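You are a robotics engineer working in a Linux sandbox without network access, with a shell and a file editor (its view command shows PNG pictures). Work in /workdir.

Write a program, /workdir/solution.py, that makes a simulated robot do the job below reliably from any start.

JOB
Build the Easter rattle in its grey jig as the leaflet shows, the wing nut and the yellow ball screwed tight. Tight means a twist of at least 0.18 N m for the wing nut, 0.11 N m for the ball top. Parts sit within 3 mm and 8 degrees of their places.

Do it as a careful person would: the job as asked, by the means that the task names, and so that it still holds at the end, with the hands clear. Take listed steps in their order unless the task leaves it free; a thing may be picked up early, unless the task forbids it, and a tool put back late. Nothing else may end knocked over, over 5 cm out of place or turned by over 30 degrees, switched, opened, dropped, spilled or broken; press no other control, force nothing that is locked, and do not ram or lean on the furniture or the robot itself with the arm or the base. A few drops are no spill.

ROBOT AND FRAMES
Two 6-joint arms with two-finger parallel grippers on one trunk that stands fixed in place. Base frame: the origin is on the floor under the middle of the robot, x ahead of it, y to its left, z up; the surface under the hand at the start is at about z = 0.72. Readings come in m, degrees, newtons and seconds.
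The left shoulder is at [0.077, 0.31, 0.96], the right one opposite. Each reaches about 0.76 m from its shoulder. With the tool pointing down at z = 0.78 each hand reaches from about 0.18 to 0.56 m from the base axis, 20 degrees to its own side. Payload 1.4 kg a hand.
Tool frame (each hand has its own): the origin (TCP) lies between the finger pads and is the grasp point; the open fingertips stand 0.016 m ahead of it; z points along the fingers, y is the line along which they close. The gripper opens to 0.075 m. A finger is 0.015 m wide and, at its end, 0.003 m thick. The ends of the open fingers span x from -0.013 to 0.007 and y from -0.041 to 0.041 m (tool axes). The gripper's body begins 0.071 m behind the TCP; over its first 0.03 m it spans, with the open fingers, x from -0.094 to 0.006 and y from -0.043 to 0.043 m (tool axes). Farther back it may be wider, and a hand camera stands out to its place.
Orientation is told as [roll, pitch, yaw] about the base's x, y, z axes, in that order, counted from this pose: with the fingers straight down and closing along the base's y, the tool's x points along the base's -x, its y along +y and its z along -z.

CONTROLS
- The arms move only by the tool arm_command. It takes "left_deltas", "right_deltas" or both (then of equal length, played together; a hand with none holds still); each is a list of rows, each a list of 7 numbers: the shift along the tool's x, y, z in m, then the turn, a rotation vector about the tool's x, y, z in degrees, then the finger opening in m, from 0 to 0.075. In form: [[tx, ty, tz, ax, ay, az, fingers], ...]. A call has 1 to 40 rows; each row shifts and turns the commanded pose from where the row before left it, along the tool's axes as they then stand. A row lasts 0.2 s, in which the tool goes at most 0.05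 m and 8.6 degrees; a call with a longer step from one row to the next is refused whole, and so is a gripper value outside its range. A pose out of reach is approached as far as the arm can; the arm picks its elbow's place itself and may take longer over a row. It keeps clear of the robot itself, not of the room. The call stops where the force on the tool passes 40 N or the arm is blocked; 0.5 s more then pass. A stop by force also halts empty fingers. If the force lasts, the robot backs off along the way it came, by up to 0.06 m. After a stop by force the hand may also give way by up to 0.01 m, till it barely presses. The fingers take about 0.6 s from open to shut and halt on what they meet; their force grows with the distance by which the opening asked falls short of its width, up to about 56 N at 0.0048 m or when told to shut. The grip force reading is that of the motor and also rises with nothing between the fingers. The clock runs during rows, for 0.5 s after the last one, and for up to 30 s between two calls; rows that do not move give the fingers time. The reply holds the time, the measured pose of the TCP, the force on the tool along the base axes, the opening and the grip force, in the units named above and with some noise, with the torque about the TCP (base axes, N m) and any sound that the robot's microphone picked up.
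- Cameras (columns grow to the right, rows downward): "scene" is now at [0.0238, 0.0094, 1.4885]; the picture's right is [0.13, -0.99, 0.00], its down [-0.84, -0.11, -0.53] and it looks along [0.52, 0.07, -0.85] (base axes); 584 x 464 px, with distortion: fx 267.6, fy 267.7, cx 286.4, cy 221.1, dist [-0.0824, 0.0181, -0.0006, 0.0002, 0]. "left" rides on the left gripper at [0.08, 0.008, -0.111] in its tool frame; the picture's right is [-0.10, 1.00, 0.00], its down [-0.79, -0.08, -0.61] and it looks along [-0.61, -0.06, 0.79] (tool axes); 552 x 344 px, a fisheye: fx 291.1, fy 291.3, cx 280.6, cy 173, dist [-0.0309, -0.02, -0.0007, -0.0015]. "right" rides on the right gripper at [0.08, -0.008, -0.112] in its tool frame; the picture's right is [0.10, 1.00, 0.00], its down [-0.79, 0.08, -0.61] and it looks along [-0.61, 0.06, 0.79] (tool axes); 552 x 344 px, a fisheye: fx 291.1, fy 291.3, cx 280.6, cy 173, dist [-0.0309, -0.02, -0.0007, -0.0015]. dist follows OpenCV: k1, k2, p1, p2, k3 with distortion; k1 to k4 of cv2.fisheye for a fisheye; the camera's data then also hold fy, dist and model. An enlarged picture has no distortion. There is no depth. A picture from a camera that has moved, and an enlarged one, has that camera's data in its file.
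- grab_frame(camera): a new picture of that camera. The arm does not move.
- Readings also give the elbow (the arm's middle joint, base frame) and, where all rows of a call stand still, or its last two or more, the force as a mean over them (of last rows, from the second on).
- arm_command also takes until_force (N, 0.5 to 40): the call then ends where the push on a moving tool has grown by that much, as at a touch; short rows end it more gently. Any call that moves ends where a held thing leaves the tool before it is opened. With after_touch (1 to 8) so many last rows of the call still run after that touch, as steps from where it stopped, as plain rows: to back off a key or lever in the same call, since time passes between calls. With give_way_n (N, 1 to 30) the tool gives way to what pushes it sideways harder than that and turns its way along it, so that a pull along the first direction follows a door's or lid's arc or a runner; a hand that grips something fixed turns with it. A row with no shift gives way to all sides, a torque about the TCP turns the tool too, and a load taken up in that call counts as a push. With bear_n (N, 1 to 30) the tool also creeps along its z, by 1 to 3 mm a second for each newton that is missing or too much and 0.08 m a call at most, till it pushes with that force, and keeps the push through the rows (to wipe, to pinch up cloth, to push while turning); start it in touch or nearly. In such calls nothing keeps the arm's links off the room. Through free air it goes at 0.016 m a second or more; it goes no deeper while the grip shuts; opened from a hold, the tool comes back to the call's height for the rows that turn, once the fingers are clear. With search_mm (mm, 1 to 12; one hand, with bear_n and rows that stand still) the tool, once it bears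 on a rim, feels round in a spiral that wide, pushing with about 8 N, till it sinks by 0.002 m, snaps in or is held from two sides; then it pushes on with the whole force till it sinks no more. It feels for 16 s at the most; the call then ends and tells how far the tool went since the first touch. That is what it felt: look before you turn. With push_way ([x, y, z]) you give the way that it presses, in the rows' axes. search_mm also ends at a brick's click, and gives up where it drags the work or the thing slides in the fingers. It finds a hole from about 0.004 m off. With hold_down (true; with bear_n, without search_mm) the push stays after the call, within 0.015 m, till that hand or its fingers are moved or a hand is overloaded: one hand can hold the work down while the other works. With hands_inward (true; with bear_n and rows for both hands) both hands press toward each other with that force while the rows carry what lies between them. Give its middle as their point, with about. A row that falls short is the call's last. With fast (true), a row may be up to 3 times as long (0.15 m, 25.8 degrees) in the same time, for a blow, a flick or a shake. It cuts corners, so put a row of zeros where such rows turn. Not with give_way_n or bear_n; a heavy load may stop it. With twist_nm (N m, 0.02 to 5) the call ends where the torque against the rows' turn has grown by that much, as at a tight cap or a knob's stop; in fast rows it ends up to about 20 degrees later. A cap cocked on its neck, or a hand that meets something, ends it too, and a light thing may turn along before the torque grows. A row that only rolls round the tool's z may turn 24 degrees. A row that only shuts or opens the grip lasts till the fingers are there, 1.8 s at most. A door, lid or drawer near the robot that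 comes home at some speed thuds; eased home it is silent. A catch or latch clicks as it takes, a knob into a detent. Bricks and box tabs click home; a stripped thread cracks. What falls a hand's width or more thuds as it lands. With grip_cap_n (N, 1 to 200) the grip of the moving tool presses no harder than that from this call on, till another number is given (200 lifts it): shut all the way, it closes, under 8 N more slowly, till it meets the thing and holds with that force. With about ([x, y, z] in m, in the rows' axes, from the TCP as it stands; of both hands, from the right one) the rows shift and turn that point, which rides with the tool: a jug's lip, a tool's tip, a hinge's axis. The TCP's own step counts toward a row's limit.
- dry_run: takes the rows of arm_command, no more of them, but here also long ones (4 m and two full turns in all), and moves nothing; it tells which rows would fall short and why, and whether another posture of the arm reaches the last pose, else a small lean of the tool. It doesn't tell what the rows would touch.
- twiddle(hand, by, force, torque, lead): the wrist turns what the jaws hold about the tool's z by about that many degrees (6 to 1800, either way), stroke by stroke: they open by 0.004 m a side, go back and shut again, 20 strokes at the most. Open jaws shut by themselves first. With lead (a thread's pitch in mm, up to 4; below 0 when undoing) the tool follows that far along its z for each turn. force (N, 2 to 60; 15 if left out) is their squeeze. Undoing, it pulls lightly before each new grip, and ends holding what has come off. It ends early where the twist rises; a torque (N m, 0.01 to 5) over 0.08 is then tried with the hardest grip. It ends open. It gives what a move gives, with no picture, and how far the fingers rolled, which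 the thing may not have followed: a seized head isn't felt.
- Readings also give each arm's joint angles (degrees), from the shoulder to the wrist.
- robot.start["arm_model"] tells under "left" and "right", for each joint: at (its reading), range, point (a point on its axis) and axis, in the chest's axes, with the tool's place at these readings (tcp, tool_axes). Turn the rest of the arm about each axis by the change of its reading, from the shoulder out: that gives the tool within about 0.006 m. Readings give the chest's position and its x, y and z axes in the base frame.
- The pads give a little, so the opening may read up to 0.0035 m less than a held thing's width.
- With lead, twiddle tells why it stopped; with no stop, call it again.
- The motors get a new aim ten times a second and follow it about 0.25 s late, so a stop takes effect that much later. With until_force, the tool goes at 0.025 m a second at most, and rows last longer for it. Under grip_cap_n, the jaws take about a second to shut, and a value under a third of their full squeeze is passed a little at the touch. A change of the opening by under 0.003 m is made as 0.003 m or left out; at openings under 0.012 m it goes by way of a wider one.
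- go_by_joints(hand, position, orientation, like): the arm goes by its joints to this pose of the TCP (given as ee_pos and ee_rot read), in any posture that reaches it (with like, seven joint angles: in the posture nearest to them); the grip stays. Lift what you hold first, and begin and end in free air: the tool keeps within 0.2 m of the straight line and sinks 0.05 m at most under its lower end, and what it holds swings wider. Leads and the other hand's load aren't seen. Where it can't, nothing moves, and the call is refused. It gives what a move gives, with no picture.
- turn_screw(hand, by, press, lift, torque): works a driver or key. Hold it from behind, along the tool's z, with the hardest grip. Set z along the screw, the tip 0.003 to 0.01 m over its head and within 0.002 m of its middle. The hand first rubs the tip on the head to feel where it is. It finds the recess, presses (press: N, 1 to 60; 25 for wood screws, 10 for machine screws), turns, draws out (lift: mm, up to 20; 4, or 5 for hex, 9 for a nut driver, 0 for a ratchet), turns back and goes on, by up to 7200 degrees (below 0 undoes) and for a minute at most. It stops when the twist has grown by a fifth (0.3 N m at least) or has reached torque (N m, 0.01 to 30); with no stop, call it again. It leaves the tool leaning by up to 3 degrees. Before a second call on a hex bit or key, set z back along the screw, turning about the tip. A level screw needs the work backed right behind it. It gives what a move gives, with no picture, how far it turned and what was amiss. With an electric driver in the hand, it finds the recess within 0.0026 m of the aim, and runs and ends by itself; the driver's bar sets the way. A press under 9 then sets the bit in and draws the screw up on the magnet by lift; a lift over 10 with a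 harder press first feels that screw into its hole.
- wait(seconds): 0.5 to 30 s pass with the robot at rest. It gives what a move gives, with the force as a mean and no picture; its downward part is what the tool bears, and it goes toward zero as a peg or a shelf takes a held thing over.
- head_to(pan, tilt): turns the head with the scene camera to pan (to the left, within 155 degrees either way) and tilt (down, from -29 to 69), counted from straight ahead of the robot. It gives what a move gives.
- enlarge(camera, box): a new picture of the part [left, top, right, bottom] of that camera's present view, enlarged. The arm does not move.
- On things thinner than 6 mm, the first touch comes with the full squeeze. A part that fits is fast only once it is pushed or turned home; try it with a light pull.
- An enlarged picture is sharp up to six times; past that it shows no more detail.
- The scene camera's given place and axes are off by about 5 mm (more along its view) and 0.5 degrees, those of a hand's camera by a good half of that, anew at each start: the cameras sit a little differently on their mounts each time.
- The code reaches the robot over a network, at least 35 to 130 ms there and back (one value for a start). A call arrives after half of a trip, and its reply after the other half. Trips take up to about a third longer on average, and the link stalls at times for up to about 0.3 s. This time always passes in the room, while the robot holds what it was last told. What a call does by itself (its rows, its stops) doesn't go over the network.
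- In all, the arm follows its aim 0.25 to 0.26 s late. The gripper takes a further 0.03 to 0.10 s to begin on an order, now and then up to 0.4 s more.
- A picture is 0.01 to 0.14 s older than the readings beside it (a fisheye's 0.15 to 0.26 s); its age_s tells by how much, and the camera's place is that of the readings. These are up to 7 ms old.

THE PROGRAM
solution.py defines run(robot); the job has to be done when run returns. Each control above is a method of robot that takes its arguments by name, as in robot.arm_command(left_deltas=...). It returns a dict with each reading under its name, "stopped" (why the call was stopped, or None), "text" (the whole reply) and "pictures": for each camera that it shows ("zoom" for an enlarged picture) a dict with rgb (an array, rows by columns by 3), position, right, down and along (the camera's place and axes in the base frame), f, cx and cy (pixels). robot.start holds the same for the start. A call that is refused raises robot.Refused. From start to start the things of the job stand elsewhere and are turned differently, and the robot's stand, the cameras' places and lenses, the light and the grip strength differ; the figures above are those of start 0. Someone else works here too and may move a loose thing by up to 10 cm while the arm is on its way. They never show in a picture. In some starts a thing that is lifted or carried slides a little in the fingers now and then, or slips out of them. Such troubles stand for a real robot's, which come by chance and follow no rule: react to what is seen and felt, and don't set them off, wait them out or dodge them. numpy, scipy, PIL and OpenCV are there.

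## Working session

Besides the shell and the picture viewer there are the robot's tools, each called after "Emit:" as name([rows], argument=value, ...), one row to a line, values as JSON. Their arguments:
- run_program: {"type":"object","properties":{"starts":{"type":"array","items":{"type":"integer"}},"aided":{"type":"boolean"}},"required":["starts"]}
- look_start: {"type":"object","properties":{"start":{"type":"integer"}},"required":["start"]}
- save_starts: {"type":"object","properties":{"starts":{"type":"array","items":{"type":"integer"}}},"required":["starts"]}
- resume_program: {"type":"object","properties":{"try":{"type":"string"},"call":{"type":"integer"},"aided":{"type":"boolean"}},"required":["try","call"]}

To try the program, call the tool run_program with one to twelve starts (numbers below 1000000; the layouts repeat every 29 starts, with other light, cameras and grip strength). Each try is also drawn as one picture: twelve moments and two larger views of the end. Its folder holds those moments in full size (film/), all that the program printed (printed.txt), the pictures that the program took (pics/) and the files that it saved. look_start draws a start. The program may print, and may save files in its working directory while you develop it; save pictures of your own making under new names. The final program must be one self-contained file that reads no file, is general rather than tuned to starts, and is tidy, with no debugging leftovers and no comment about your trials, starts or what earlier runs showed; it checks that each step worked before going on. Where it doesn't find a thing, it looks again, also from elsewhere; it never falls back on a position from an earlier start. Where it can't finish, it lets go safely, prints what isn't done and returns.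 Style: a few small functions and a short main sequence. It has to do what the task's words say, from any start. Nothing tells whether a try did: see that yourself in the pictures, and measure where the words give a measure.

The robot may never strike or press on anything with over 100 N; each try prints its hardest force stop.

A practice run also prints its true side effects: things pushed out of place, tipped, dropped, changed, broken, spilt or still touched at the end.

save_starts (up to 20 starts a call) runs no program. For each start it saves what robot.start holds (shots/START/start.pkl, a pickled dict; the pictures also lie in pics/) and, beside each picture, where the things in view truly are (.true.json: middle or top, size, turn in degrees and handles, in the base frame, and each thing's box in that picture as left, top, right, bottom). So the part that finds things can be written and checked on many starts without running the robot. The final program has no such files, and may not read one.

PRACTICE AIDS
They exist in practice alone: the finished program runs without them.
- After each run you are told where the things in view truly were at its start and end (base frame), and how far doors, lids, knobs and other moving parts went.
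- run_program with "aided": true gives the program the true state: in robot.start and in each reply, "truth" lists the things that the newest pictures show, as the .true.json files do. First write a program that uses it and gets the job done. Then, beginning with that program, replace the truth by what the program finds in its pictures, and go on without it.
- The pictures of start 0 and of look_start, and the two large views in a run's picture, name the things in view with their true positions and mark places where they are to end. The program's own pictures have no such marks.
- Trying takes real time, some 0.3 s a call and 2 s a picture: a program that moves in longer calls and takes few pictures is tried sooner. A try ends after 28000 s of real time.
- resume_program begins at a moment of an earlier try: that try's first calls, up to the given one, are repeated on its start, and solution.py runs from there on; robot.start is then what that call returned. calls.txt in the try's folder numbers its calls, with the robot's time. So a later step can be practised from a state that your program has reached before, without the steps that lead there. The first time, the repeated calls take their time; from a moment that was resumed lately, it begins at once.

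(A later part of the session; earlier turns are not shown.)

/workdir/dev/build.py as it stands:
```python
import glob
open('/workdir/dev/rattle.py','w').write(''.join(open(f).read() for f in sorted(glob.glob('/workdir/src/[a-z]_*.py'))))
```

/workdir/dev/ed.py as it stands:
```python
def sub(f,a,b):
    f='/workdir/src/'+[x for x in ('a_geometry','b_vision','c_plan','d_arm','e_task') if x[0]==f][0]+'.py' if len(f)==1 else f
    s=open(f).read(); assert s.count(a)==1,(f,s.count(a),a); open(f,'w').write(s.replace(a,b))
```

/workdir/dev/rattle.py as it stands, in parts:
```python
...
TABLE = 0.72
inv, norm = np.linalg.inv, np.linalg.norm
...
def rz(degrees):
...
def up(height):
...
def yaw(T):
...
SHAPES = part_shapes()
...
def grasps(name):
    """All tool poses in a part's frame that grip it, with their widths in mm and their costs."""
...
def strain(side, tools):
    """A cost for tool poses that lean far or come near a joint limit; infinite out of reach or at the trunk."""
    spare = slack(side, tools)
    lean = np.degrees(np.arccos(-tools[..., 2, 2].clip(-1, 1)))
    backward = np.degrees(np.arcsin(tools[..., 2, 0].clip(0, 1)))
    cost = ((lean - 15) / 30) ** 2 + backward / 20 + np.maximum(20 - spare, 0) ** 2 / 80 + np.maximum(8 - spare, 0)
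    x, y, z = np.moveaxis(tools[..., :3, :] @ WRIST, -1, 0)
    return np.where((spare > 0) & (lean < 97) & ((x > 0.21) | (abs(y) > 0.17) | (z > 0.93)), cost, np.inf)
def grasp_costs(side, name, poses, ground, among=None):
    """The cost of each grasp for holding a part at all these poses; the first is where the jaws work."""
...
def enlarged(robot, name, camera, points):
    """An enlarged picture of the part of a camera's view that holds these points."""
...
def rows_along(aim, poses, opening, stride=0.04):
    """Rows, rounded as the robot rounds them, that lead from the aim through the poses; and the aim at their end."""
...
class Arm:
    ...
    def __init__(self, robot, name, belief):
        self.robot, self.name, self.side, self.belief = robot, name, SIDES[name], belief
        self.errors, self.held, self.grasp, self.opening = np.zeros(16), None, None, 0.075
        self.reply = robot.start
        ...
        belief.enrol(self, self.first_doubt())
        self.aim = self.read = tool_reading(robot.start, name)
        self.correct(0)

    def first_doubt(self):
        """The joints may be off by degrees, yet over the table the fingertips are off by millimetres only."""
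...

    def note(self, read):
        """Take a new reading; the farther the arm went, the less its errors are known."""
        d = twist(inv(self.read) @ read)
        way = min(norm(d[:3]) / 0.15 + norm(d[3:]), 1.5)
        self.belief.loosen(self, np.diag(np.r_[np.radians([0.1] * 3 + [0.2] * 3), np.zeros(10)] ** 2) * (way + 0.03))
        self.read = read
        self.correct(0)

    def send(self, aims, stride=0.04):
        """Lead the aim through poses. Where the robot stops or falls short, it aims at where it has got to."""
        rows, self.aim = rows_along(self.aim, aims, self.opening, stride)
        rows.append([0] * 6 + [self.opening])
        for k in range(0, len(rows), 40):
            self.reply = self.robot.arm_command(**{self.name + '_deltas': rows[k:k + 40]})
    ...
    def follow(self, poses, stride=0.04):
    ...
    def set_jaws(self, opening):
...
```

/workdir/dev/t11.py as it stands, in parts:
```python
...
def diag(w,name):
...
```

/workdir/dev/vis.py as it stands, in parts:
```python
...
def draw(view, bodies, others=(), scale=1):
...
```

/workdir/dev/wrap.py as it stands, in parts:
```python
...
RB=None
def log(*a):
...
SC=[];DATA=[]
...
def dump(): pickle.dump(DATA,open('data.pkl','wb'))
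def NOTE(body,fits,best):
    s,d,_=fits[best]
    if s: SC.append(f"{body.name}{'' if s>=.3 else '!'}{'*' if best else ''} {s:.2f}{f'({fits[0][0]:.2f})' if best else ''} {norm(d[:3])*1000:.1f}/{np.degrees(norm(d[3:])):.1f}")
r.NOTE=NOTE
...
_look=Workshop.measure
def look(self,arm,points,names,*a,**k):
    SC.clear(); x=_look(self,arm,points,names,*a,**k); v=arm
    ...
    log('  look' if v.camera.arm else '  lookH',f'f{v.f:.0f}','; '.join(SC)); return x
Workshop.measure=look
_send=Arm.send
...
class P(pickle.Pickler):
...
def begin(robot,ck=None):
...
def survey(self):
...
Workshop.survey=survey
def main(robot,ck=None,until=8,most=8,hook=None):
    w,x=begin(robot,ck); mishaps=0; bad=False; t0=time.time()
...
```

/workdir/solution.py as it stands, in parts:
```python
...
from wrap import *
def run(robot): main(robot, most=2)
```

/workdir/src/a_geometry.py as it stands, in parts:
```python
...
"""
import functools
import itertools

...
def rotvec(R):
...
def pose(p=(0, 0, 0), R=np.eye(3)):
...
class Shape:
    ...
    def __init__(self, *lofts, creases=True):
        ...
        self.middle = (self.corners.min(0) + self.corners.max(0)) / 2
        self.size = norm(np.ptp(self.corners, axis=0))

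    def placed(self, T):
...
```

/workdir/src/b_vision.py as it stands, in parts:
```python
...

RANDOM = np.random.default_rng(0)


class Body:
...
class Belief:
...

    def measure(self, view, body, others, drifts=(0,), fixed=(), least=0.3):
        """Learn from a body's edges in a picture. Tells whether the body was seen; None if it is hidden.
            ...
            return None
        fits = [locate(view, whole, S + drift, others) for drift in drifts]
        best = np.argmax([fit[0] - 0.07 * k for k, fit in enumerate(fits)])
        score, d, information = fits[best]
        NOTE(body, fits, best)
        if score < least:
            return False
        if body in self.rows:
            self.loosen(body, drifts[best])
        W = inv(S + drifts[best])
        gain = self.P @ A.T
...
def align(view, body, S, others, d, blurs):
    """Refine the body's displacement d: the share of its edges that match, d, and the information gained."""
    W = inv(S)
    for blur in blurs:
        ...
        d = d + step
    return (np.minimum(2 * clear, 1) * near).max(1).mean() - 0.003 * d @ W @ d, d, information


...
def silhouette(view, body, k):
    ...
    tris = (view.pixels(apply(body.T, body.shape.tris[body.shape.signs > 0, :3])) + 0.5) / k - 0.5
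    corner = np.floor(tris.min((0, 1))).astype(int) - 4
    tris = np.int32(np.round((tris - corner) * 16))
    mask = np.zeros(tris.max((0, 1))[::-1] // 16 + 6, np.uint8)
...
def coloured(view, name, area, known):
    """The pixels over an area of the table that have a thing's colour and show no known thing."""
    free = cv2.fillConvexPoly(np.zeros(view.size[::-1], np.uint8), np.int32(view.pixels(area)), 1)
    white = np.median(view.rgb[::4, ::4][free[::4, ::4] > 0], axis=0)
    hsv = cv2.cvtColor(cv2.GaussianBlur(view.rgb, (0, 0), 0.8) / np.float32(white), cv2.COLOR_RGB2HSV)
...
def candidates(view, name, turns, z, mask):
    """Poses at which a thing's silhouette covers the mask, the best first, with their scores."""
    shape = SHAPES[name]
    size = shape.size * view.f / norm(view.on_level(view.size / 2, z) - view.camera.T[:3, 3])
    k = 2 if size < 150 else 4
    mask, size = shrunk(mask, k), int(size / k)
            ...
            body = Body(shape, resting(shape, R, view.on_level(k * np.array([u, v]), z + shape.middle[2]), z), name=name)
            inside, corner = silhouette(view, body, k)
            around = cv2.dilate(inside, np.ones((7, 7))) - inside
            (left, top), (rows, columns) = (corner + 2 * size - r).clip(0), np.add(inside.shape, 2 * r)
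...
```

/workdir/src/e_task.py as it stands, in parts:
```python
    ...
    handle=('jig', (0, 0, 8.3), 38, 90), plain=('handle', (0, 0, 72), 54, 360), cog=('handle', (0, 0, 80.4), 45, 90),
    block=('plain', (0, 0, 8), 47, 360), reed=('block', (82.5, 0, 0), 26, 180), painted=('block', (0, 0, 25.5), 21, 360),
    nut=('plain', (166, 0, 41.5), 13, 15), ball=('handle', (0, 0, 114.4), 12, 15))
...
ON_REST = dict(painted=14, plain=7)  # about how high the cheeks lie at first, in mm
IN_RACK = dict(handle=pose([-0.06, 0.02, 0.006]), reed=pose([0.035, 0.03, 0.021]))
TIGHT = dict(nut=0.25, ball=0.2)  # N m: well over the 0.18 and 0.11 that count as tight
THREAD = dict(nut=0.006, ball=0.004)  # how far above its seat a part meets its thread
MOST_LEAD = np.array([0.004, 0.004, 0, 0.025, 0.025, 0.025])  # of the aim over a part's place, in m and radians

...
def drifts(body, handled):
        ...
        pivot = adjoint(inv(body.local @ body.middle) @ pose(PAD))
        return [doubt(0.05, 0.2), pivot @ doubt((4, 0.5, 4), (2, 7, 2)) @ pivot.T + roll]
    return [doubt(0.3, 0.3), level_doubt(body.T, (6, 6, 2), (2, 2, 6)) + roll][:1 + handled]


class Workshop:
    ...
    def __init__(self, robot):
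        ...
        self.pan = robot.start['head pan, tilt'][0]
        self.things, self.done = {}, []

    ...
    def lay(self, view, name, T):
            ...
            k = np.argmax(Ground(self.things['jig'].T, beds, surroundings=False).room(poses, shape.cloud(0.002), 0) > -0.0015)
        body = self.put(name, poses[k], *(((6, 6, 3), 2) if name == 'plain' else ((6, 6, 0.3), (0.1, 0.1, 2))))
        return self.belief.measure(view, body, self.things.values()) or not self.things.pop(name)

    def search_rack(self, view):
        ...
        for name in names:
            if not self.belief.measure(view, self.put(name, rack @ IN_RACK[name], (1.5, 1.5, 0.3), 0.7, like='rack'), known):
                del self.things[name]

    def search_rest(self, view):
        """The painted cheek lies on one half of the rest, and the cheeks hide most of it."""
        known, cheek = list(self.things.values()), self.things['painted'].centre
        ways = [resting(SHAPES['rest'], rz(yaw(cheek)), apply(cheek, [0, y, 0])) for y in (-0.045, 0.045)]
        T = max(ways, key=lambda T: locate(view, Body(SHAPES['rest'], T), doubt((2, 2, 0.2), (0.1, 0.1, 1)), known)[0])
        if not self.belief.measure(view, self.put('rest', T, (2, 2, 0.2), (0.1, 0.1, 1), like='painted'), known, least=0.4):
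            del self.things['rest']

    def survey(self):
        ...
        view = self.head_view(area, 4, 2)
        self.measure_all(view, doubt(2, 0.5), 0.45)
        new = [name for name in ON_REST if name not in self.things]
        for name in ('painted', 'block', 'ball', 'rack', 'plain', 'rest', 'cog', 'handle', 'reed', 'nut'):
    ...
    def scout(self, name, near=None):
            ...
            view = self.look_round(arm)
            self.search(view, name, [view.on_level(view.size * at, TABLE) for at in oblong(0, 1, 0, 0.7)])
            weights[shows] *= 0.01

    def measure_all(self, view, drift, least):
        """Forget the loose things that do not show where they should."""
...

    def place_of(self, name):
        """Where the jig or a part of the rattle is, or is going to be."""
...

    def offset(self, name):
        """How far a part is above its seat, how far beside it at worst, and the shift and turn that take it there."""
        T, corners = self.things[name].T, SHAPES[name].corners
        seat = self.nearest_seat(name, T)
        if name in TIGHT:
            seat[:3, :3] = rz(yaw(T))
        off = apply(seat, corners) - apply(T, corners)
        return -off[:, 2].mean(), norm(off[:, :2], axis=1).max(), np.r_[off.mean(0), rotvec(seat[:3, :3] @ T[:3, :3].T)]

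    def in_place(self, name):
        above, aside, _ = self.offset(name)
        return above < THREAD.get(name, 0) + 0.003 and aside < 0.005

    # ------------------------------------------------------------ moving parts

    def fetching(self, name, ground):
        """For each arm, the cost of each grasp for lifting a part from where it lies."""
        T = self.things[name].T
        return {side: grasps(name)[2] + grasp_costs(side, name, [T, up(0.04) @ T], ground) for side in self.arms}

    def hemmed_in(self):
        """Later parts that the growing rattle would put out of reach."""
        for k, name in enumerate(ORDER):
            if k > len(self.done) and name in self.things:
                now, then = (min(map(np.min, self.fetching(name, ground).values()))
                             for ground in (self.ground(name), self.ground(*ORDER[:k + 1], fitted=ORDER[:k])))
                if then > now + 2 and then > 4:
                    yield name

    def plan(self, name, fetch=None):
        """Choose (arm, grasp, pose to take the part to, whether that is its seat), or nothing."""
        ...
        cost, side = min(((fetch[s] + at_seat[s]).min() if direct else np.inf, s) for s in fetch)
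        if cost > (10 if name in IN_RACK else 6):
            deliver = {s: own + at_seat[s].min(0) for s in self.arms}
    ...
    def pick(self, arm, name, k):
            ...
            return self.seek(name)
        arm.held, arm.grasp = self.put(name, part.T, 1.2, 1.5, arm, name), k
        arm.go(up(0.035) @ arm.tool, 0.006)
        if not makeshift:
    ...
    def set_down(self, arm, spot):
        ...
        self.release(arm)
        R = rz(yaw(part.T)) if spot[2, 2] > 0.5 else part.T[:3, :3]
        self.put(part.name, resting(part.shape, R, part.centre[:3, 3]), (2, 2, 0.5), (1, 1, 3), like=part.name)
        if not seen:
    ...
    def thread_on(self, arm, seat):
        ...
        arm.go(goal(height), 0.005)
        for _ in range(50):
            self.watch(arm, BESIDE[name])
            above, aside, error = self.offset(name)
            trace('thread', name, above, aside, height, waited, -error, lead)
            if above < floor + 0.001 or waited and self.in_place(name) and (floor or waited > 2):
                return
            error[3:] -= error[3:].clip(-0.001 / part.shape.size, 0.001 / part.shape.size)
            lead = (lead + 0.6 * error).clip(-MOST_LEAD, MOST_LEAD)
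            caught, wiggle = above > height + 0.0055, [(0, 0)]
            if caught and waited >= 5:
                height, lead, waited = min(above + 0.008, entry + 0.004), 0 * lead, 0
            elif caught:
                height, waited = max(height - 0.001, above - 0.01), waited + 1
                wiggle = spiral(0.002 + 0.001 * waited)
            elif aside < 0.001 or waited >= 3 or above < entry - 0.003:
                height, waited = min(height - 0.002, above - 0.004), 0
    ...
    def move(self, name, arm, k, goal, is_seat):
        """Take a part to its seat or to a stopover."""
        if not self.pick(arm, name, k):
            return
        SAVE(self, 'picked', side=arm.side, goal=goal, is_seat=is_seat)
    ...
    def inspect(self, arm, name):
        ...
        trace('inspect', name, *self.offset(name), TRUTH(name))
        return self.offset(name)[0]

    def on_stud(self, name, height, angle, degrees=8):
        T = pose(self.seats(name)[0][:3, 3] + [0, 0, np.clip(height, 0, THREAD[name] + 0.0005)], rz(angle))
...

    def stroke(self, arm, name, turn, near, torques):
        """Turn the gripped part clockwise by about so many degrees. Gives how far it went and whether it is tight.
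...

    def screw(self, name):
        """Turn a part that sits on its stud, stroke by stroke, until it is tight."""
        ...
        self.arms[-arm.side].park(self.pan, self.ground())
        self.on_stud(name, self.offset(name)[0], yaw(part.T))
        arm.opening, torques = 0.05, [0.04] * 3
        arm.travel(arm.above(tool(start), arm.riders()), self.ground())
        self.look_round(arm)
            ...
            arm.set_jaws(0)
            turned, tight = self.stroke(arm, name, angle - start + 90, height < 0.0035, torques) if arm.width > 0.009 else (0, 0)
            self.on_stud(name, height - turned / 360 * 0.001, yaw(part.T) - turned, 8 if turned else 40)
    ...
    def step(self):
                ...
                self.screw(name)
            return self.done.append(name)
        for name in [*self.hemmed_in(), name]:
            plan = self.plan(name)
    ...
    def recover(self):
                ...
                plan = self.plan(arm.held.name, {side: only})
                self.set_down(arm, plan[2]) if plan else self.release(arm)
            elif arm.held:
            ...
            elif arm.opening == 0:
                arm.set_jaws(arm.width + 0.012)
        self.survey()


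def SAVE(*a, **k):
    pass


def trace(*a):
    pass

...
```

```bash
cd /workdir/dev; cat > /tmp/e2.py <<'EOF'
from ed import sub
# ---- vision
sub('b',"""RANDOM = np.random.default_rng(0)
""","""RANDOM = np.random.default_rng(0)
LEAST_MATCH = dict(handle=0.33, plain=0.45, painted=0.52)  # of a thing's edges, for it to count as seen; else 0.4
""")
sub('b',"def measure(self, view, body, others, drifts=(0,), fixed=(), least=0.3):","def measure(self, view, body, others, drifts=(0,), fixed=()):")
sub('b',"""        fits = [locate(view, whole, S + drift, others) for drift in drifts]
        best = np.argmax([fit[0] - 0.07 * k for k, fit in enumerate(fits)])
        score, d, information = fits[best]
        NOTE(body, fits, best)
        if score < least:
            return False
        if body in self.rows:
            self.loosen(body, drifts[best])
""","""        fits = [locate(view, whole, S + drifts[0], others)]
        fits += [locate(view, whole, S + drift, others) for drift in drifts[1:] if fits[0][0] < 0.75]
        best = np.argmax([fit[0] - 0.1 * k for k, fit in enumerate(fits)])
        score, d, information = fits[best]
        seen = score > LEAST_MATCH.get(body.name, 0.4) + 0.08 * best
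        NOTE(body, fits, best, seen)
        if body in self.rows:
            self.loosen(body, drifts[best if seen else 0])
        if not seen:
            return False
""")
sub('b',"""    \"\"\"Refine the body's displacement d: the share of its edges that match, d, and the information gained.\"\"\"
""","""    \"\"\"Refine the body's displacement d: how well its edges of all directions match, d, and the information gained.\"\"\"
""")
sub('b',"""    return (np.minimum(2 * clear, 1) * near).max(1).mean() - 0.003 * d @ W @ d, d, information
""","""    match = (np.minimum(2 * clear, 1) * near).max(1)
    found, expected = (np.linalg.det(normal.T * m @ normal + 3 * np.mean(m) * np.eye(2)) for m in (match, 1))
    return np.sqrt(found / expected) - 0.003 * d @ W @ d, d, information
""")
sub('b',"""    free = cv2.fillConvexPoly(np.zeros(view.size[::-1], np.uint8), np.int32(view.pixels(area)), 1)
""","""    free = cv2.fillConvexPoly(np.zeros(view.size[::-1], np.uint8), cv2.convexHull(np.int32(view.pixels(area))), 1)
""")
sub('b',"""    shape = SHAPES[name]
    size = shape.size * view.f / norm(view.on_level(view.size / 2, z) - view.camera.T[:3, 3])
""","""    shape = SHAPES[name]
    size = 0.85 * shape.size * view.f / (view.camera.T[2, 3] - z)
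""")
sub('b',"""            inside, corner = silhouette(view, body, k)
            around""","""            if np.ptp(view.pixels(apply(body.T, shape.corners)), axis=0).max() > 1.6 * k * size:
                continue
            inside, corner = silhouette(view, body, k)
            around""")
sub('b',"""    corner = np.floor(tris.min((0, 1))).astype(int) - 4
""","""    tris = tris.clip(-view.size, 2 * view.size)
    corner = np.floor(tris.min((0, 1))).astype(int) - 4
""")
# ---- planning
sub('c',"""    \"\"\"A cost for tool poses that lean far or come near a joint limit; infinite out of reach or at the trunk.\"\"\"
""","""    \"\"\"A cost for tool poses that lean far, look level or near a joint limit; infinite out of reach or at the trunk.\"\"\"
""")
sub('c',"""    cost = ((lean - 15) / 30) ** 2 + backward / 20 + np.maximum(20 - spare, 0) ** 2 / 80 + np.maximum(8 - spare, 0)
""","""    sight = np.degrees(np.arcsin(tools[..., 2, :3] @ [0.53, 0, -0.84]))
    cost = ((lean - 15) / 30) ** 2 + backward / 20 + np.maximum(20 - sight, 0) / 8
    cost += np.maximum(20 - spare, 0) ** 2 / 80 + np.maximum(8 - spare, 0)
""")
# ---- arm
sub('d',"""        rows, self.aim = rows_along(self.aim, aims, self.opening, stride)
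        rows.append([0] * 6 + [self.opening])
""","""        rows, aim = rows_along(self.aim, aims, self.opening, stride)
        rows.append([0] * 6 + [self.opening])
""")
sub('d',"""                self.aim = self.read
                break
""","""                aim = self.read
                break
        self.aim = aim
""")
sub('d',"""        way = min(norm(d[:3]) / 0.15 + norm(d[3:]), 1.5)
        self.belief.loosen(self, np.diag(np.r_[np.radians([0.1] * 3 + [0.2] * 3), np.zeros(10)] ** 2) * (way + 0.03))
        self.read = read
""","""        self.distrust(min(norm(d[:3]) / 0.15 + norm(d[3:]), 1.5) + 0.03)
        self.read = read
""")
sub('d',"""    def note(self, read):
""","""    def distrust(self, amount):
        self.belief.loosen(self, amount * np.diag(np.r_[np.radians([0.1] * 3 + [0.2] * 3), np.zeros(10)] ** 2))

    def note(self, read):
""")
sub('d',"self.errors, self.held, self.grasp, self.opening = np.zeros(16), None, None, 0.075","self.errors, self.opening = np.zeros(16), 0.075\n        self.held = self.grasp = self.source = None")
# ---- task
sub('e',"reed=('block', (82.5, 0, 0), 26, 180)","reed=('block', (81.9, 0, 0), 26, 180)")
sub('e',"""    return [doubt(0.3, 0.3), level_doubt(body.T, (6, 6, 2), (2, 2, 6)) + roll][:1 + handled]
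""","""    tilt = 0.2 * (body.name in ('handle', *TIGHT))
    return [level_doubt(body.T, (0.3, 0.3, 0), (tilt, tilt, 0.03 / body.shape.length)),
            level_doubt(body.T, (6, 6, 2), (2, 2, 6)) + roll][:1 + handled]
""")
sub('e',"""        return [doubt(0.05, 0.2), pivot @ doubt((4, 0.5, 4), (2, 7, 2)) @ pivot.T + roll]
""","""        return [doubt(0.05, 0.2), pivot @ doubt((4, 0.5, 4), (2, 7, 2)) @ pivot.T + roll][:1 + handled]
""")
sub('a',"""        self.size = norm(np.ptp(self.corners, axis=0))
""","""        self.size, self.length = norm(np.ptp(self.corners, axis=0)), np.ptp(self.corners[:, 0])
""")
sub('e',"self.things, self.done = {}, []","self.things, self.done, self.tried = {}, [], {name: [] for name in ORDER}")
sub('e',"""        body = self.put(name, poses[k], *(((6, 6, 3), 2) if name == 'plain' else ((6, 6, 0.3), (0.1, 0.1, 2))))
        return self.belief.measure(view, body, self.things.values()) or not self.things.pop(name)
""","""        height, tilt = UNEVEN.get(name, (0, 0))
        return self.try_poses(view, name, poses[k:k + 1], (6, 6, height), (tilt, tilt, 2))

    def try_poses(self, view, name, poses, mm, degrees, like=None):
        \"\"\"Look for a thing near some poses. Tells whether it was found.\"\"\"
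        known = [body for body in self.things.values() if body.name != name]
        match = lambda T: locate(view, Body(SHAPES[name], T), level_doubt(T, mm, degrees) + doubt(0.3, 0.3), known)[0]
        body = self.put(name, max(poses, key=match) if len(poses) > 1 else poses[0], mm, degrees, like=like)
        return self.belief.measure(view, body, known) or not self.things.pop(name)
""")
sub('e',"""IN_RACK = dict(""","""UNEVEN = dict(plain=(3, 2), painted=(0.7, 0.2), nut=(0.5, 6))  # how far a part may be from lying flat: mm, degrees
IN_RACK = dict(""")
sub('e',"""            if not self.belief.measure(view, self.put(name, rack @ IN_RACK[name], (1.5, 1.5, 0.3), 0.7, like='rack'), known):
                del self.things[name]
""","""            self.try_poses(view, name, [rack @ IN_RACK[name]], (1.5, 1.5, 0.3), 1.2, 'rack')
""")
sub('e',"""        known, cheek = list(self.things.values()), self.things['painted'].centre
""","""        cheek = self.things['painted'].centre
""")
sub('e',"""        T = max(ways, key=lambda T: locate(view, Body(SHAPES['rest'], T), doubt((2, 2, 0.2), (0.1, 0.1, 1)), known)[0])
        if not self.belief.measure(view, self.put('rest', T, (2, 2, 0.2), (0.1, 0.1, 1), like='painted'), known, least=0.4):
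            del self.things['rest']
""","""        self.try_poses(view, 'rest', ways, (2, 2, 0), (0, 0, 1), 'painted')
""")
sub('e',"""        self.measure_all(view, doubt(2, 0.5), 0.45)
""","""        self.check_jig(view)
        self.check_table(view)
""")
s=open('/workdir/src/e_task.py').read()
a=s.index("    def measure_all("); b=s.index("    def place_of(")
s=s[:a]+'''    def check_jig(self, view):
        """See how far the rattle is built, and whether the part in work sits on it."""
        self.belief.measure(view, self.things['jig'], self.things.values())
        seen = [self.belief.measure(view, self.on_seat(name), self.things.values()) for name in self.done]
        while seen and seen.pop() is False:
            del self.things[self.done.pop()]
        for name in filter(self.tried.get, ORDER[len(self.done):][:1]):
            if name not in self.things or self.offset(name)[1] < 0.02:
                rise = THREAD.get(name, 0) / 2
                self.try_poses(view, name, up(rise) @ self.seats(name)[:12], (1, 1, 700 * rise), (0, 0, 3), 'jig')

    def check_table(self, view):
        """Forget the loose things that do not show where they should."""
        for name, body in list(self.things.items()):
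            others = [b for b in self.things.values() if b is not body]
            if name not in ('jig', *self.done) and len(outline(view, body, others)[0]) > 0.5 * len(outline(view, body, [])[0]):
                if not self.belief.measure(view, body, others, [level_doubt(body.T, (2, 2, 0), (0, 0, 1))]):
                    trace('lost', name)
                    del self.things[name]

    def measure(self, view, names, bodies, handled):
        """Measure things in a picture. Tells for each whether it shows; None if it is hidden."""
        named = {body.name: body for body in bodies}
        return {n: self.belief.measure(view, named[n], bodies, drifts(named[n], n == handled)) for n in dict.fromkeys(names)}

    def look(self, arm, name, beside=(), with_head=False):
        """Measure a part and things beside it with the hand's camera, and with the head's too if asked.

        Tells whether the part may be where it is believed to be.
        """
        part, bodies = self.things[name], [*self.things.values(), arm.jaws]
        view = arm.view(around(apply(part.T, part.shape.corners), 0.015))
        seen = [self.measure(view, [name, *beside] if part.arm else [*beside, name], bodies, name)[name]]
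        if with_head:
            view = View([enlarged(self.robot, 'scene', self.head, around(part.centre[:3, 3], 0.09))], self.head)
            seen.append(self.measure(view, ['jig', *beside, name], bodies + arm.blinds, None if seen[0] else name)[name])
        return any(seen) or False not in seen

    def look_round(self, arm, handled=None):
        """A wide look, to learn the arm's errors from what shows best."""
        view = arm.view(apply(arm.camera.T, around([0, 0, 0.2], 0.08)))
        bodies, jig, built = [*self.things.values(), arm.jaws], self.things['jig'], [self.things[n] for n in self.done]
        showing = {b: len(outline(view, b, [o for o in bodies if o is not b])[0]) for b in bodies}
        showing[jig] += sum(showing.pop(b) for b in built)
        for body in sorted(showing, key=lambda b: (not b.arm, -showing[b])):
            if body is jig and showing[jig] > 100 and not self.belief.measure(view, jig, bodies, fixed=built):
                arm.distrust(20)
                self.belief.measure(view, jig, bodies, fixed=built)
            elif body is not jig and showing[body] > 40:
                self.belief.measure(view, body, bodies, drifts(body, body.name == handled))
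        return view

'''+s[b:]
a=s.index("    def offset("); b=s.index("    def hemmed_in(")
s=s[:a]+'''    def offset(self, name):
        """How far a part is above and beside its seat at worst, and the shift and turn that take it there."""
        T, corners = self.things[name].T, SHAPES[name].corners
        seat = self.nearest_seat(name, T)
        if name in TIGHT:
            seat[:3, :3], corners = rz(yaw(T)), corners[corners[:, 2] < 0.001]
        off = apply(seat, corners) - apply(T, corners)
        return -off[:, 2].min(), norm(off[:, :2], axis=1).max(), np.r_[off.mean(0), rotvec(seat[:3, :3] @ T[:3, :3].T)]

    def in_place(self, name):
        above, aside, _ = self.offset(name)
        return above < THREAD.get(name, 0.001) + 0.0035 and aside < 0.0055

    def on_seat(self, name):
        """Believe a part to lie level at the height of its seat."""
        T, shape = self.things[name].T, SHAPES[name]
        seat = self.nearest_seat(name, T)
        if self.offset(name)[1] < 0.0035:
            seat = resting(shape, rz(yaw(T)), apply(T, shape.middle), seat[2, 3])
        return self.put(name, seat, (0.8, 0.8, 0.1), (0.1, 0.1, 0.07 / shape.length), like='jig')

    # ------------------------------------------------------------ moving parts

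    def fetching(self, name, ground):
        """For each arm, the cost of each grasp for lifting a part from where it lies; those tried before cost more."""
        T, (tools, _, costs) = self.things[name].T, grasps(name)
        costs = costs + sum(np.exp(-4 * norm(tools - tools[k], axis=(1, 2)) ** 2) for k in self.tried[name][1:])
        return {side: costs + grasp_costs(side, name, [T, up(0.04) @ T], ground) for side in self.arms}

'''+s[b:]
open('/workdir/src/e_task.py','w').write(s)
sub('e',"if cost > (10 if name in IN_RACK else 6):","if cost > DETOUR.get(name, 6):")
sub('e',"""TIGHT = dict(""","""DETOUR = dict(handle=12, reed=100, nut=4)  # the cost from which on a part goes by way of the table; else 6
TIGHT = dict(""")
sub('e',"""        arm.held, arm.grasp = self.put(name, part.T, 1.2, 1.5, arm, name), k
""","""        arm.source, arm.grasp, arm.held = part.T, k, self.put(name, part.T, 1.2, 1.5, arm, name)
""")
sub('e',"(2, 2, 0.5), (1, 1, 3), like=part.name)","(2.5, 2.5, 0), (tilt, tilt, 3), like='jig')")
sub('e',"""        R = rz(yaw(part.T)) if spot[2, 2] > 0.5 else part.T[:3, :3]
""","""        R, tilt = (rz(yaw(part.T)), 0) if spot[2, 2] > 0.5 else (spot[:3, :3], 3)
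""")
s=open('/workdir/src/e_task.py').read()
a=s.index("        for _ in range(50):\n"); b=s.index("            caught, wiggle")
s=s[:a]+'''        for _ in range(50):
            self.watch(arm, BESIDE[name])
            _, aside, error = self.offset(name)
            above, wiggle = -error[2], [(0, 0)]
            caught, engaged = above > height + 0.0055, above < entry - 0.003
            trace('thread', name, above, aside, height, waited, -error, lead, TRUTH(name))
            if self.in_place(name) and (caught or above < floor + 0.001):
                return
            if aside > 0.025:
                break
            error[3:] -= error[3:].clip(-0.001 / part.shape.size, 0.001 / part.shape.size)
            lead[:2] *= 0.7 if engaged else 1
            lead = (lead + 0.6 * error).clip(-MOST_LEAD, MOST_LEAD)
'''+s[b:].split('\n',1)[1]
a=s.index("    def stroke("); b=s.index("    def screw(")
s=s[:a]+'''    def stroke(self, arm, name, turn, torques):
        """Turn the gripped part clockwise, bit by bit, by about so many degrees.

        Gives how far it went and whether it is tight. The median of the torques felt so far is the joints' friction.
        """
        axis, grip = pose(self.things[name].T[:3, 3]), arm.tool
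        at = lambda angle: up(-0.0035) @ axis @ pose(R=rz(-angle)) @ inv(axis) @ grip
        angle, width, felt, tight, slipping = 0, arm.width, [0, 0], False, False
        while not tight and not slipping and angle < turn + (8 if felt[-1] > 0.06 else -1):
            step = 3 if felt[-1] > 0.06 or not angle else min(22, turn - angle)
            arm.follow([at(a) for a in np.linspace(angle, angle + step, int(step / 8) + 2)[1:]])
            angle += step
            torques.append(arm.reply[arm.name + '_wrist_torque'][2])
            felt.append(torques[-1] - np.median(torques))
            slipping = felt[-2] > 0.1 and arm.width < width - 0.001
            tight = min(felt[-2:]) > TIGHT[name]
            trace('  piece', round(angle), round(-yaw(arm.tool @ inv(grip))), felt[-1] / 10, TRUTH(name)) if felt[-1] > 0.06 else 0
        return -yaw(arm.tool @ inv(grip)), tight

'''+s[b:]
open('/workdir/src/e_task.py','w').write(s)
sub('e',"elif aside < 0.001 or waited >= 3 or above < entry - 0.003:","elif aside < 0.001 or waited >= 3 or engaged:")
sub('e',"""        if not self.pick(arm, name, k):
""","""        self.tried[name].append(k)
        if not self.pick(arm, name, k):
""")
sub('e',"self.stroke(arm, name, angle - start + 90, height < 0.0035, torques)","self.stroke(arm, name, angle - start + 90, torques)")
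sub('e',"""            return self.done.append(name)
""","""            self.on_seat(name)
            return self.done.append(name)
""")
sub('e',"self.set_down(arm, plan[2]) if plan else self.release(arm)","self.set_down(arm, plan[2] if plan else arm.source)")
EOF
PYTHONPATH=.:$PYTHONPATH python /tmp/e2.py && python build.py; grep -h "piece\|tighten" ../runs/02[12]_start7/log.txt ../runs/01[89]_start7/log.txt | cut -c1-110 | head -70
```

```text
[771 970s]   piece 45 45 7.0 true [0.515, 0.12, 0.859] 14.0 0
[772 971s]   piece 48 47 8.0 true [0.515, 0.12, 0.859] 11.0 0
[805 1014s]   piece 30 30 7.0 true [0.515, 0.12, 0.859] 119.0 0
[849 1072s]   piece 15 15 7.0 true [0.514, 0.12, 0.858] 137.0 0
[886 1120s]   piece 60 60 7.0 true [0.515, 0.12, 0.857] -176.0 0
[899 1137s]   piece 60 60 7.0 true [0.515, 0.12, 0.857] 96.0 0
[902 1140s]   piece 90 89 11.0 true [0.516, 0.12, 0.857] 66.0 0
[903 1141s]   piece 92 92 13.0 true [0.516, 0.12, 0.857] 64.0 0
[904 1142s]   piece 95 94 14.0 true [0.516, 0.12, 0.857] 61.0 0
[905 1143s]   piece 98 97 16.0 true [0.516, 0.12, 0.857] 59.0 0
[906 1144s]   piece 100 99 11.0 true [0.515, 0.12, 0.857] 57.0 0
[912 1155s]   piece 2 2 8.0 true [0.515, 0.12, 0.857] 57.0 0
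[913 1156s]   piece 5 4 16.0 true [0.515, 0.12, 0.857] 55.0 0
[914 1157s]   piece 8 5 39.0 true [0.515, 0.12, 0.857] 54.0 0
```

```bash
cd /workdir/dev; cat > /tmp/e3.py <<'EOF'
from ed import sub
sub('e',"def stroke(self, arm, name, turn, torques):","def stroke(self, arm, name, turn, bit, torques):")
sub('e',"""            step = 3 if felt[-1] > 0.06 or not angle else min(22, turn - angle)
""","""            step = np.interp(felt[-1], [0.05, 0.07, TIGHT[name] - 0.01, TIGHT[name]], [min(bit, abs(turn - angle) + 1), 2.5, 1.2, 0.3])
""")
sub('e',"""            slipping = felt[-2] > 0.1 and""","""            slipping = felt[-2] > 0.12 and""")
sub('e',"angle, width, felt, tight, slipping = 0, arm.width, [0, 0], False, False","angle, width, felt, tight, slipping = 0, arm.width, [0.1 * (bit < 10)], False, False")
sub('e',"TIGHT = dict(nut=0.25, ball=0.2)","TIGHT = dict(nut=0.25, ball=0.19)")
sub('e',"""        arm.opening, torques = 0.05, [0.04] * 3
""","""        arm.opening, torques, left = 0.05, [0.04] * 3, THREAD[name]
""")
sub('e',"""            turned, tight = self.stroke(arm, name, angle - start + 90, torques) if arm.width > 0.009 else (0, 0)
            self.on_stud(name, height - turned / 360 * 0.001, yaw(part.T) - turned, 8 if turned else 40)
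""","""            bit = 6 if min(left, height) < 0.002 else 30
            turned, tight = self.stroke(arm, name, angle - start + 90, bit, torques) if arm.width > 0.009 else (0, 0)
            left = min(left, height) - turned / 360 * PITCH
            self.on_stud(name, height - turned / 360 * PITCH, yaw(part.T) - turned, 8 if turned else 40)
""")
sub('e',"""MOST_LEAD =""","""PITCH = 0.001
MOST_LEAD =""")
sub('e',"""        return self.offset(name)[0]

""","""        return -self.offset(name)[2][2]

""")
sub('e',"self.on_stud(name, self.offset(name)[0], yaw(part.T))","self.on_stud(name, -self.offset(name)[2][2], yaw(part.T))")
sub('e',"""            self.search(view, name, [view.on_level(view.size * at, TABLE) for at in oblong(0, 1, 0, 0.7)])
""","""            if shows.any():
                self.search(view, name, around(patches[shows], 0.015))
""")
sub('e',"""

def SAVE(""","""

def run(robot):
    shop, mishaps, troubled = Workshop(robot), 0, False
    for _ in range(MOST_STEPS):
        try:
            if troubled or len(shop.done) == len(ORDER):
                troubled = False
                shop.recover()
            if len(shop.done) == len(ORDER) or mishaps >= MOST_MISHAPS:
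                break
            shop.step()
            SAVE(shop, 'step')
        except (Trouble, robot.Refused) as trouble:
            print('Trouble:', trouble)
            trace('== TROUBLE', trouble)
            troubled, mishaps = True, mishaps + 1
    shop.let_go()
    print('Not done: ' + ', '.join(ORDER[len(shop.done):]) if len(shop.done) < len(ORDER) else 'The rattle is built.')


def SAVE(""")
sub('e',"""                arm.set_jaws(arm.width + 0.012)
        self.survey()
""","""                arm.set_jaws(arm.width + 0.012)
        self.survey()

    def let_go(self):
        \"\"\"Open the hands and take them clear of the work.\"\"\"
        for arm in self.arms.values():
            with contextlib.suppress(Trouble, self.robot.Refused):
                arm.set_jaws(max(arm.opening, arm.width + 0.012 * (arm.opening == 0)))
                arm.park(self.pan, self.ground())
""")
sub('e',"PITCH = 0.001\n","PITCH = 0.001\nMOST_STEPS, MOST_MISHAPS = 60, 8\n")
sub('a',"import functools\n","import contextlib\nimport functools\n")
W='/workdir/dev/wrap.py'
sub(W,"def NOTE(body,fits,best):","def NOTE(body,fits,best,seen):")
sub(W,"'' if s>=.3 else '!'","'' if seen else '!'")
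s=open(W).read()
a=s.index("def look(self,arm,points"); b=s.index("Workshop.measure=look")
s=s[:a]+'''def look(self,v,names,bodies,handled):
    if not v.camera.arm: keep(0,v)
    SC.clear(); x=_look(self,v,names,bodies,handled)
    os.makedirs('ov',exist_ok=True)
    cv2.imwrite(f'ov/{RB.n:04d}.jpg',dbg.draw(v,[b for b in bodies if b.name]),[1,90])
    log('  look' if v.camera.arm else '  lookH',f'f{v.f:.0f}','; '.join(SC)); return x
def keep(side,v):
    os.makedirs('lk',exist_ok=True)
    with open(f'lk/{RB.n}.pkl','wb') as f: P(f).dump((W,side,cv2.imencode('.jpg',v.rgb,[1,96])[1].tobytes(),v.f,v.c))
_hv=Workshop.head_view
def head_view(self,*a):
    v=_hv(self,*a); keep(0,v); return v
Workshop.head_view=head_view
'''+s[b:]
a=s.index("def main(")
s=s[:a]+'''def main(robot,ck=None,most=8,steps=60,hook=None):
    w,x=begin(robot,ck); t0=time.time(); cls=r.Workshop
    def first(robot): r.Workshop=cls; return w
    r.MOST_MISHAPS,r.MOST_STEPS=most,steps
    try:
        if hook: hook(w,x)
        r.Workshop=first; r.run(RB)
    except Exception: log(traceback.format_exc()); print(traceback.format_exc()[-300:])
    print(f'real {time.time()-t0:.0f}s cpu {time.process_time():.0f}s'); dump()
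'''
open(W,'w').write(s)
EOF
PYTHONPATH=.:$PYTHONPATH python /tmp/e3.py && python build.py; cat t9.py; cat t10.py; cat ../solution.py
```

```text
import time,pickle,sys
from rattle import *
import rattle as r, data, dbg
from mont import mont
np.set_printoptions(precision=3,suppress=True,linewidth=200)
class Fake:
    def __init__(s,n): s.start=pickle.load(open(f'/workdir/shots/{n}/start.pkl','rb')); s.S=data.shots(n)
def world(n):
    rb=Fake(n); w=Workshop(rb); w.park=lambda:None; w.head_view=lambda *a:View(rb.S[1:4],w.head); w.head.local=camera_pose(rb.S[1])
    w.scores={}
    def tr(tag,name,*a):
        if tag=='search': w.scores[name]=(round(a[0]*10,2),*([np.round(a[1],1)] if name in ('nut','ball','cog','block','handle','reed') and a[0] and abs(a[1][2 if name!='nut' else 1])<0.99 else []))
    r.trace=tr; v=w.survey(); return w,v
if __name__=='__main__':
  ims=[];out={}
  for n in data.LAY:
    t0=time.time(); w,v=world(n); tr=data.truth(n); print(n,f'{time.time()-t0:.1f}s',' '.join(k+':'+' '.join(map(str,x)) for k,x in w.scores.items()))
    ks=[k for k in tr if k in w.things]; E=np.array([w.things[k].centre[:3,3]-tr[k]['centre'] for k in ks])*1000; E-=np.median(E,0)*[1,1,0]
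    print('   ',' '.join(f"{k}{e.round().astype(int)}y{(np.degrees(np.arctan2(*w.things[k].T[1::-1,0]))-tr[k]['yaw']+180)%360-180:.0f}" for k,e in zip(ks,E) if k=='plain' or abs(e).max()>2.5),'tilt',round(np.degrees(np.arccos(w.things['plain'].T[2,2]))) if 'plain' in w.things else None,tr['plain']['tilt'],'missing',set(SHAPES)-set(w.things))
    ims.append(dbg.draw(v,list(w.things.values()))); out[n]={k:b.T for k,b in w.things.items()}
  pickle.dump(out,open('/tmp/found2.pkl','wb')); mont(ims,'/tmp/a.png',2,0.55)
import time,pickle,sys
from rattle import *
import rattle as r, data
from t9 import Fake
np.set_printoptions(precision=2,suppress=True,linewidth=200)
F=pickle.load(open('/tmp/found2.pkl','rb'))
def world(n):
    rb=Fake(n); w=Workshop(rb)
    for k,T in F[n].items(): w.put(k,T,1,1)
    tr=data.truth(n)
    if 'nut' not in w.things: w.put('nut',data.true_pose('nut',tr['nut']),1,1)
    b=w.things['plain']; b.local[:3,3]+=np.array(tr['plain']['centre'])-b.centre[:3,3]
    return w
def desc(side,T):
    return f"lean {np.degrees(np.arccos(-T[2,2])):.0f} xz {T[2,0]:.1f} sl {slack(side,T):.0f}"
def play(w,verbose=True):
    hops=0
    for _ in range(20):
        if len(w.done)==8: return hops
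        t0=time.time(); nxt=ORDER[len(w.done)]
        for name in [*w.hemmed_in(),nxt]:
            p=w.plan(name)
            if p: break
        if not p: print('  ',name,'TROUBLE'); w.put(name,w.seats(name)[0],1,1); w.done.append(name); hops+=100; continue
        arm,k,T,seat=p
        G=grasps(name)[0][k]; P=w.things[name].T
        worst=min(slack(arm.side,P@G),slack(arm.side,T@G))
        if verbose and (not seat or worst<6 or verbose>1): print(f'   {name:8s}{arm.name:6s}',(apply(G,PAD)*1000).round(0),grasps(name)[1][k],'| pick',desc(arm.side,P@G),'| put',desc(arm.side,T@G),'SEAT' if seat else (inv(w.things['jig'].T)@T)[:2,3],'' if name==nxt else 'EARLY',f'{time.time()-t0:.1f}s')
        w.put(name,T,1,1)
        if seat: w.done.append(name)
        else: hops+=1
    print('   LOOP',nxt); return 1000
if __name__=='__main__':
  for n in (map(int,sys.argv[1:]) if len(sys.argv)>1 else data.LAY):
    w=world(n); print('layout',n,w.things['jig'].T[:2,3]); play(w)
import sys
sys.path.insert(0,'/workdir/dev')
from wrap import *
def run(robot): main(robot, most=2)
```

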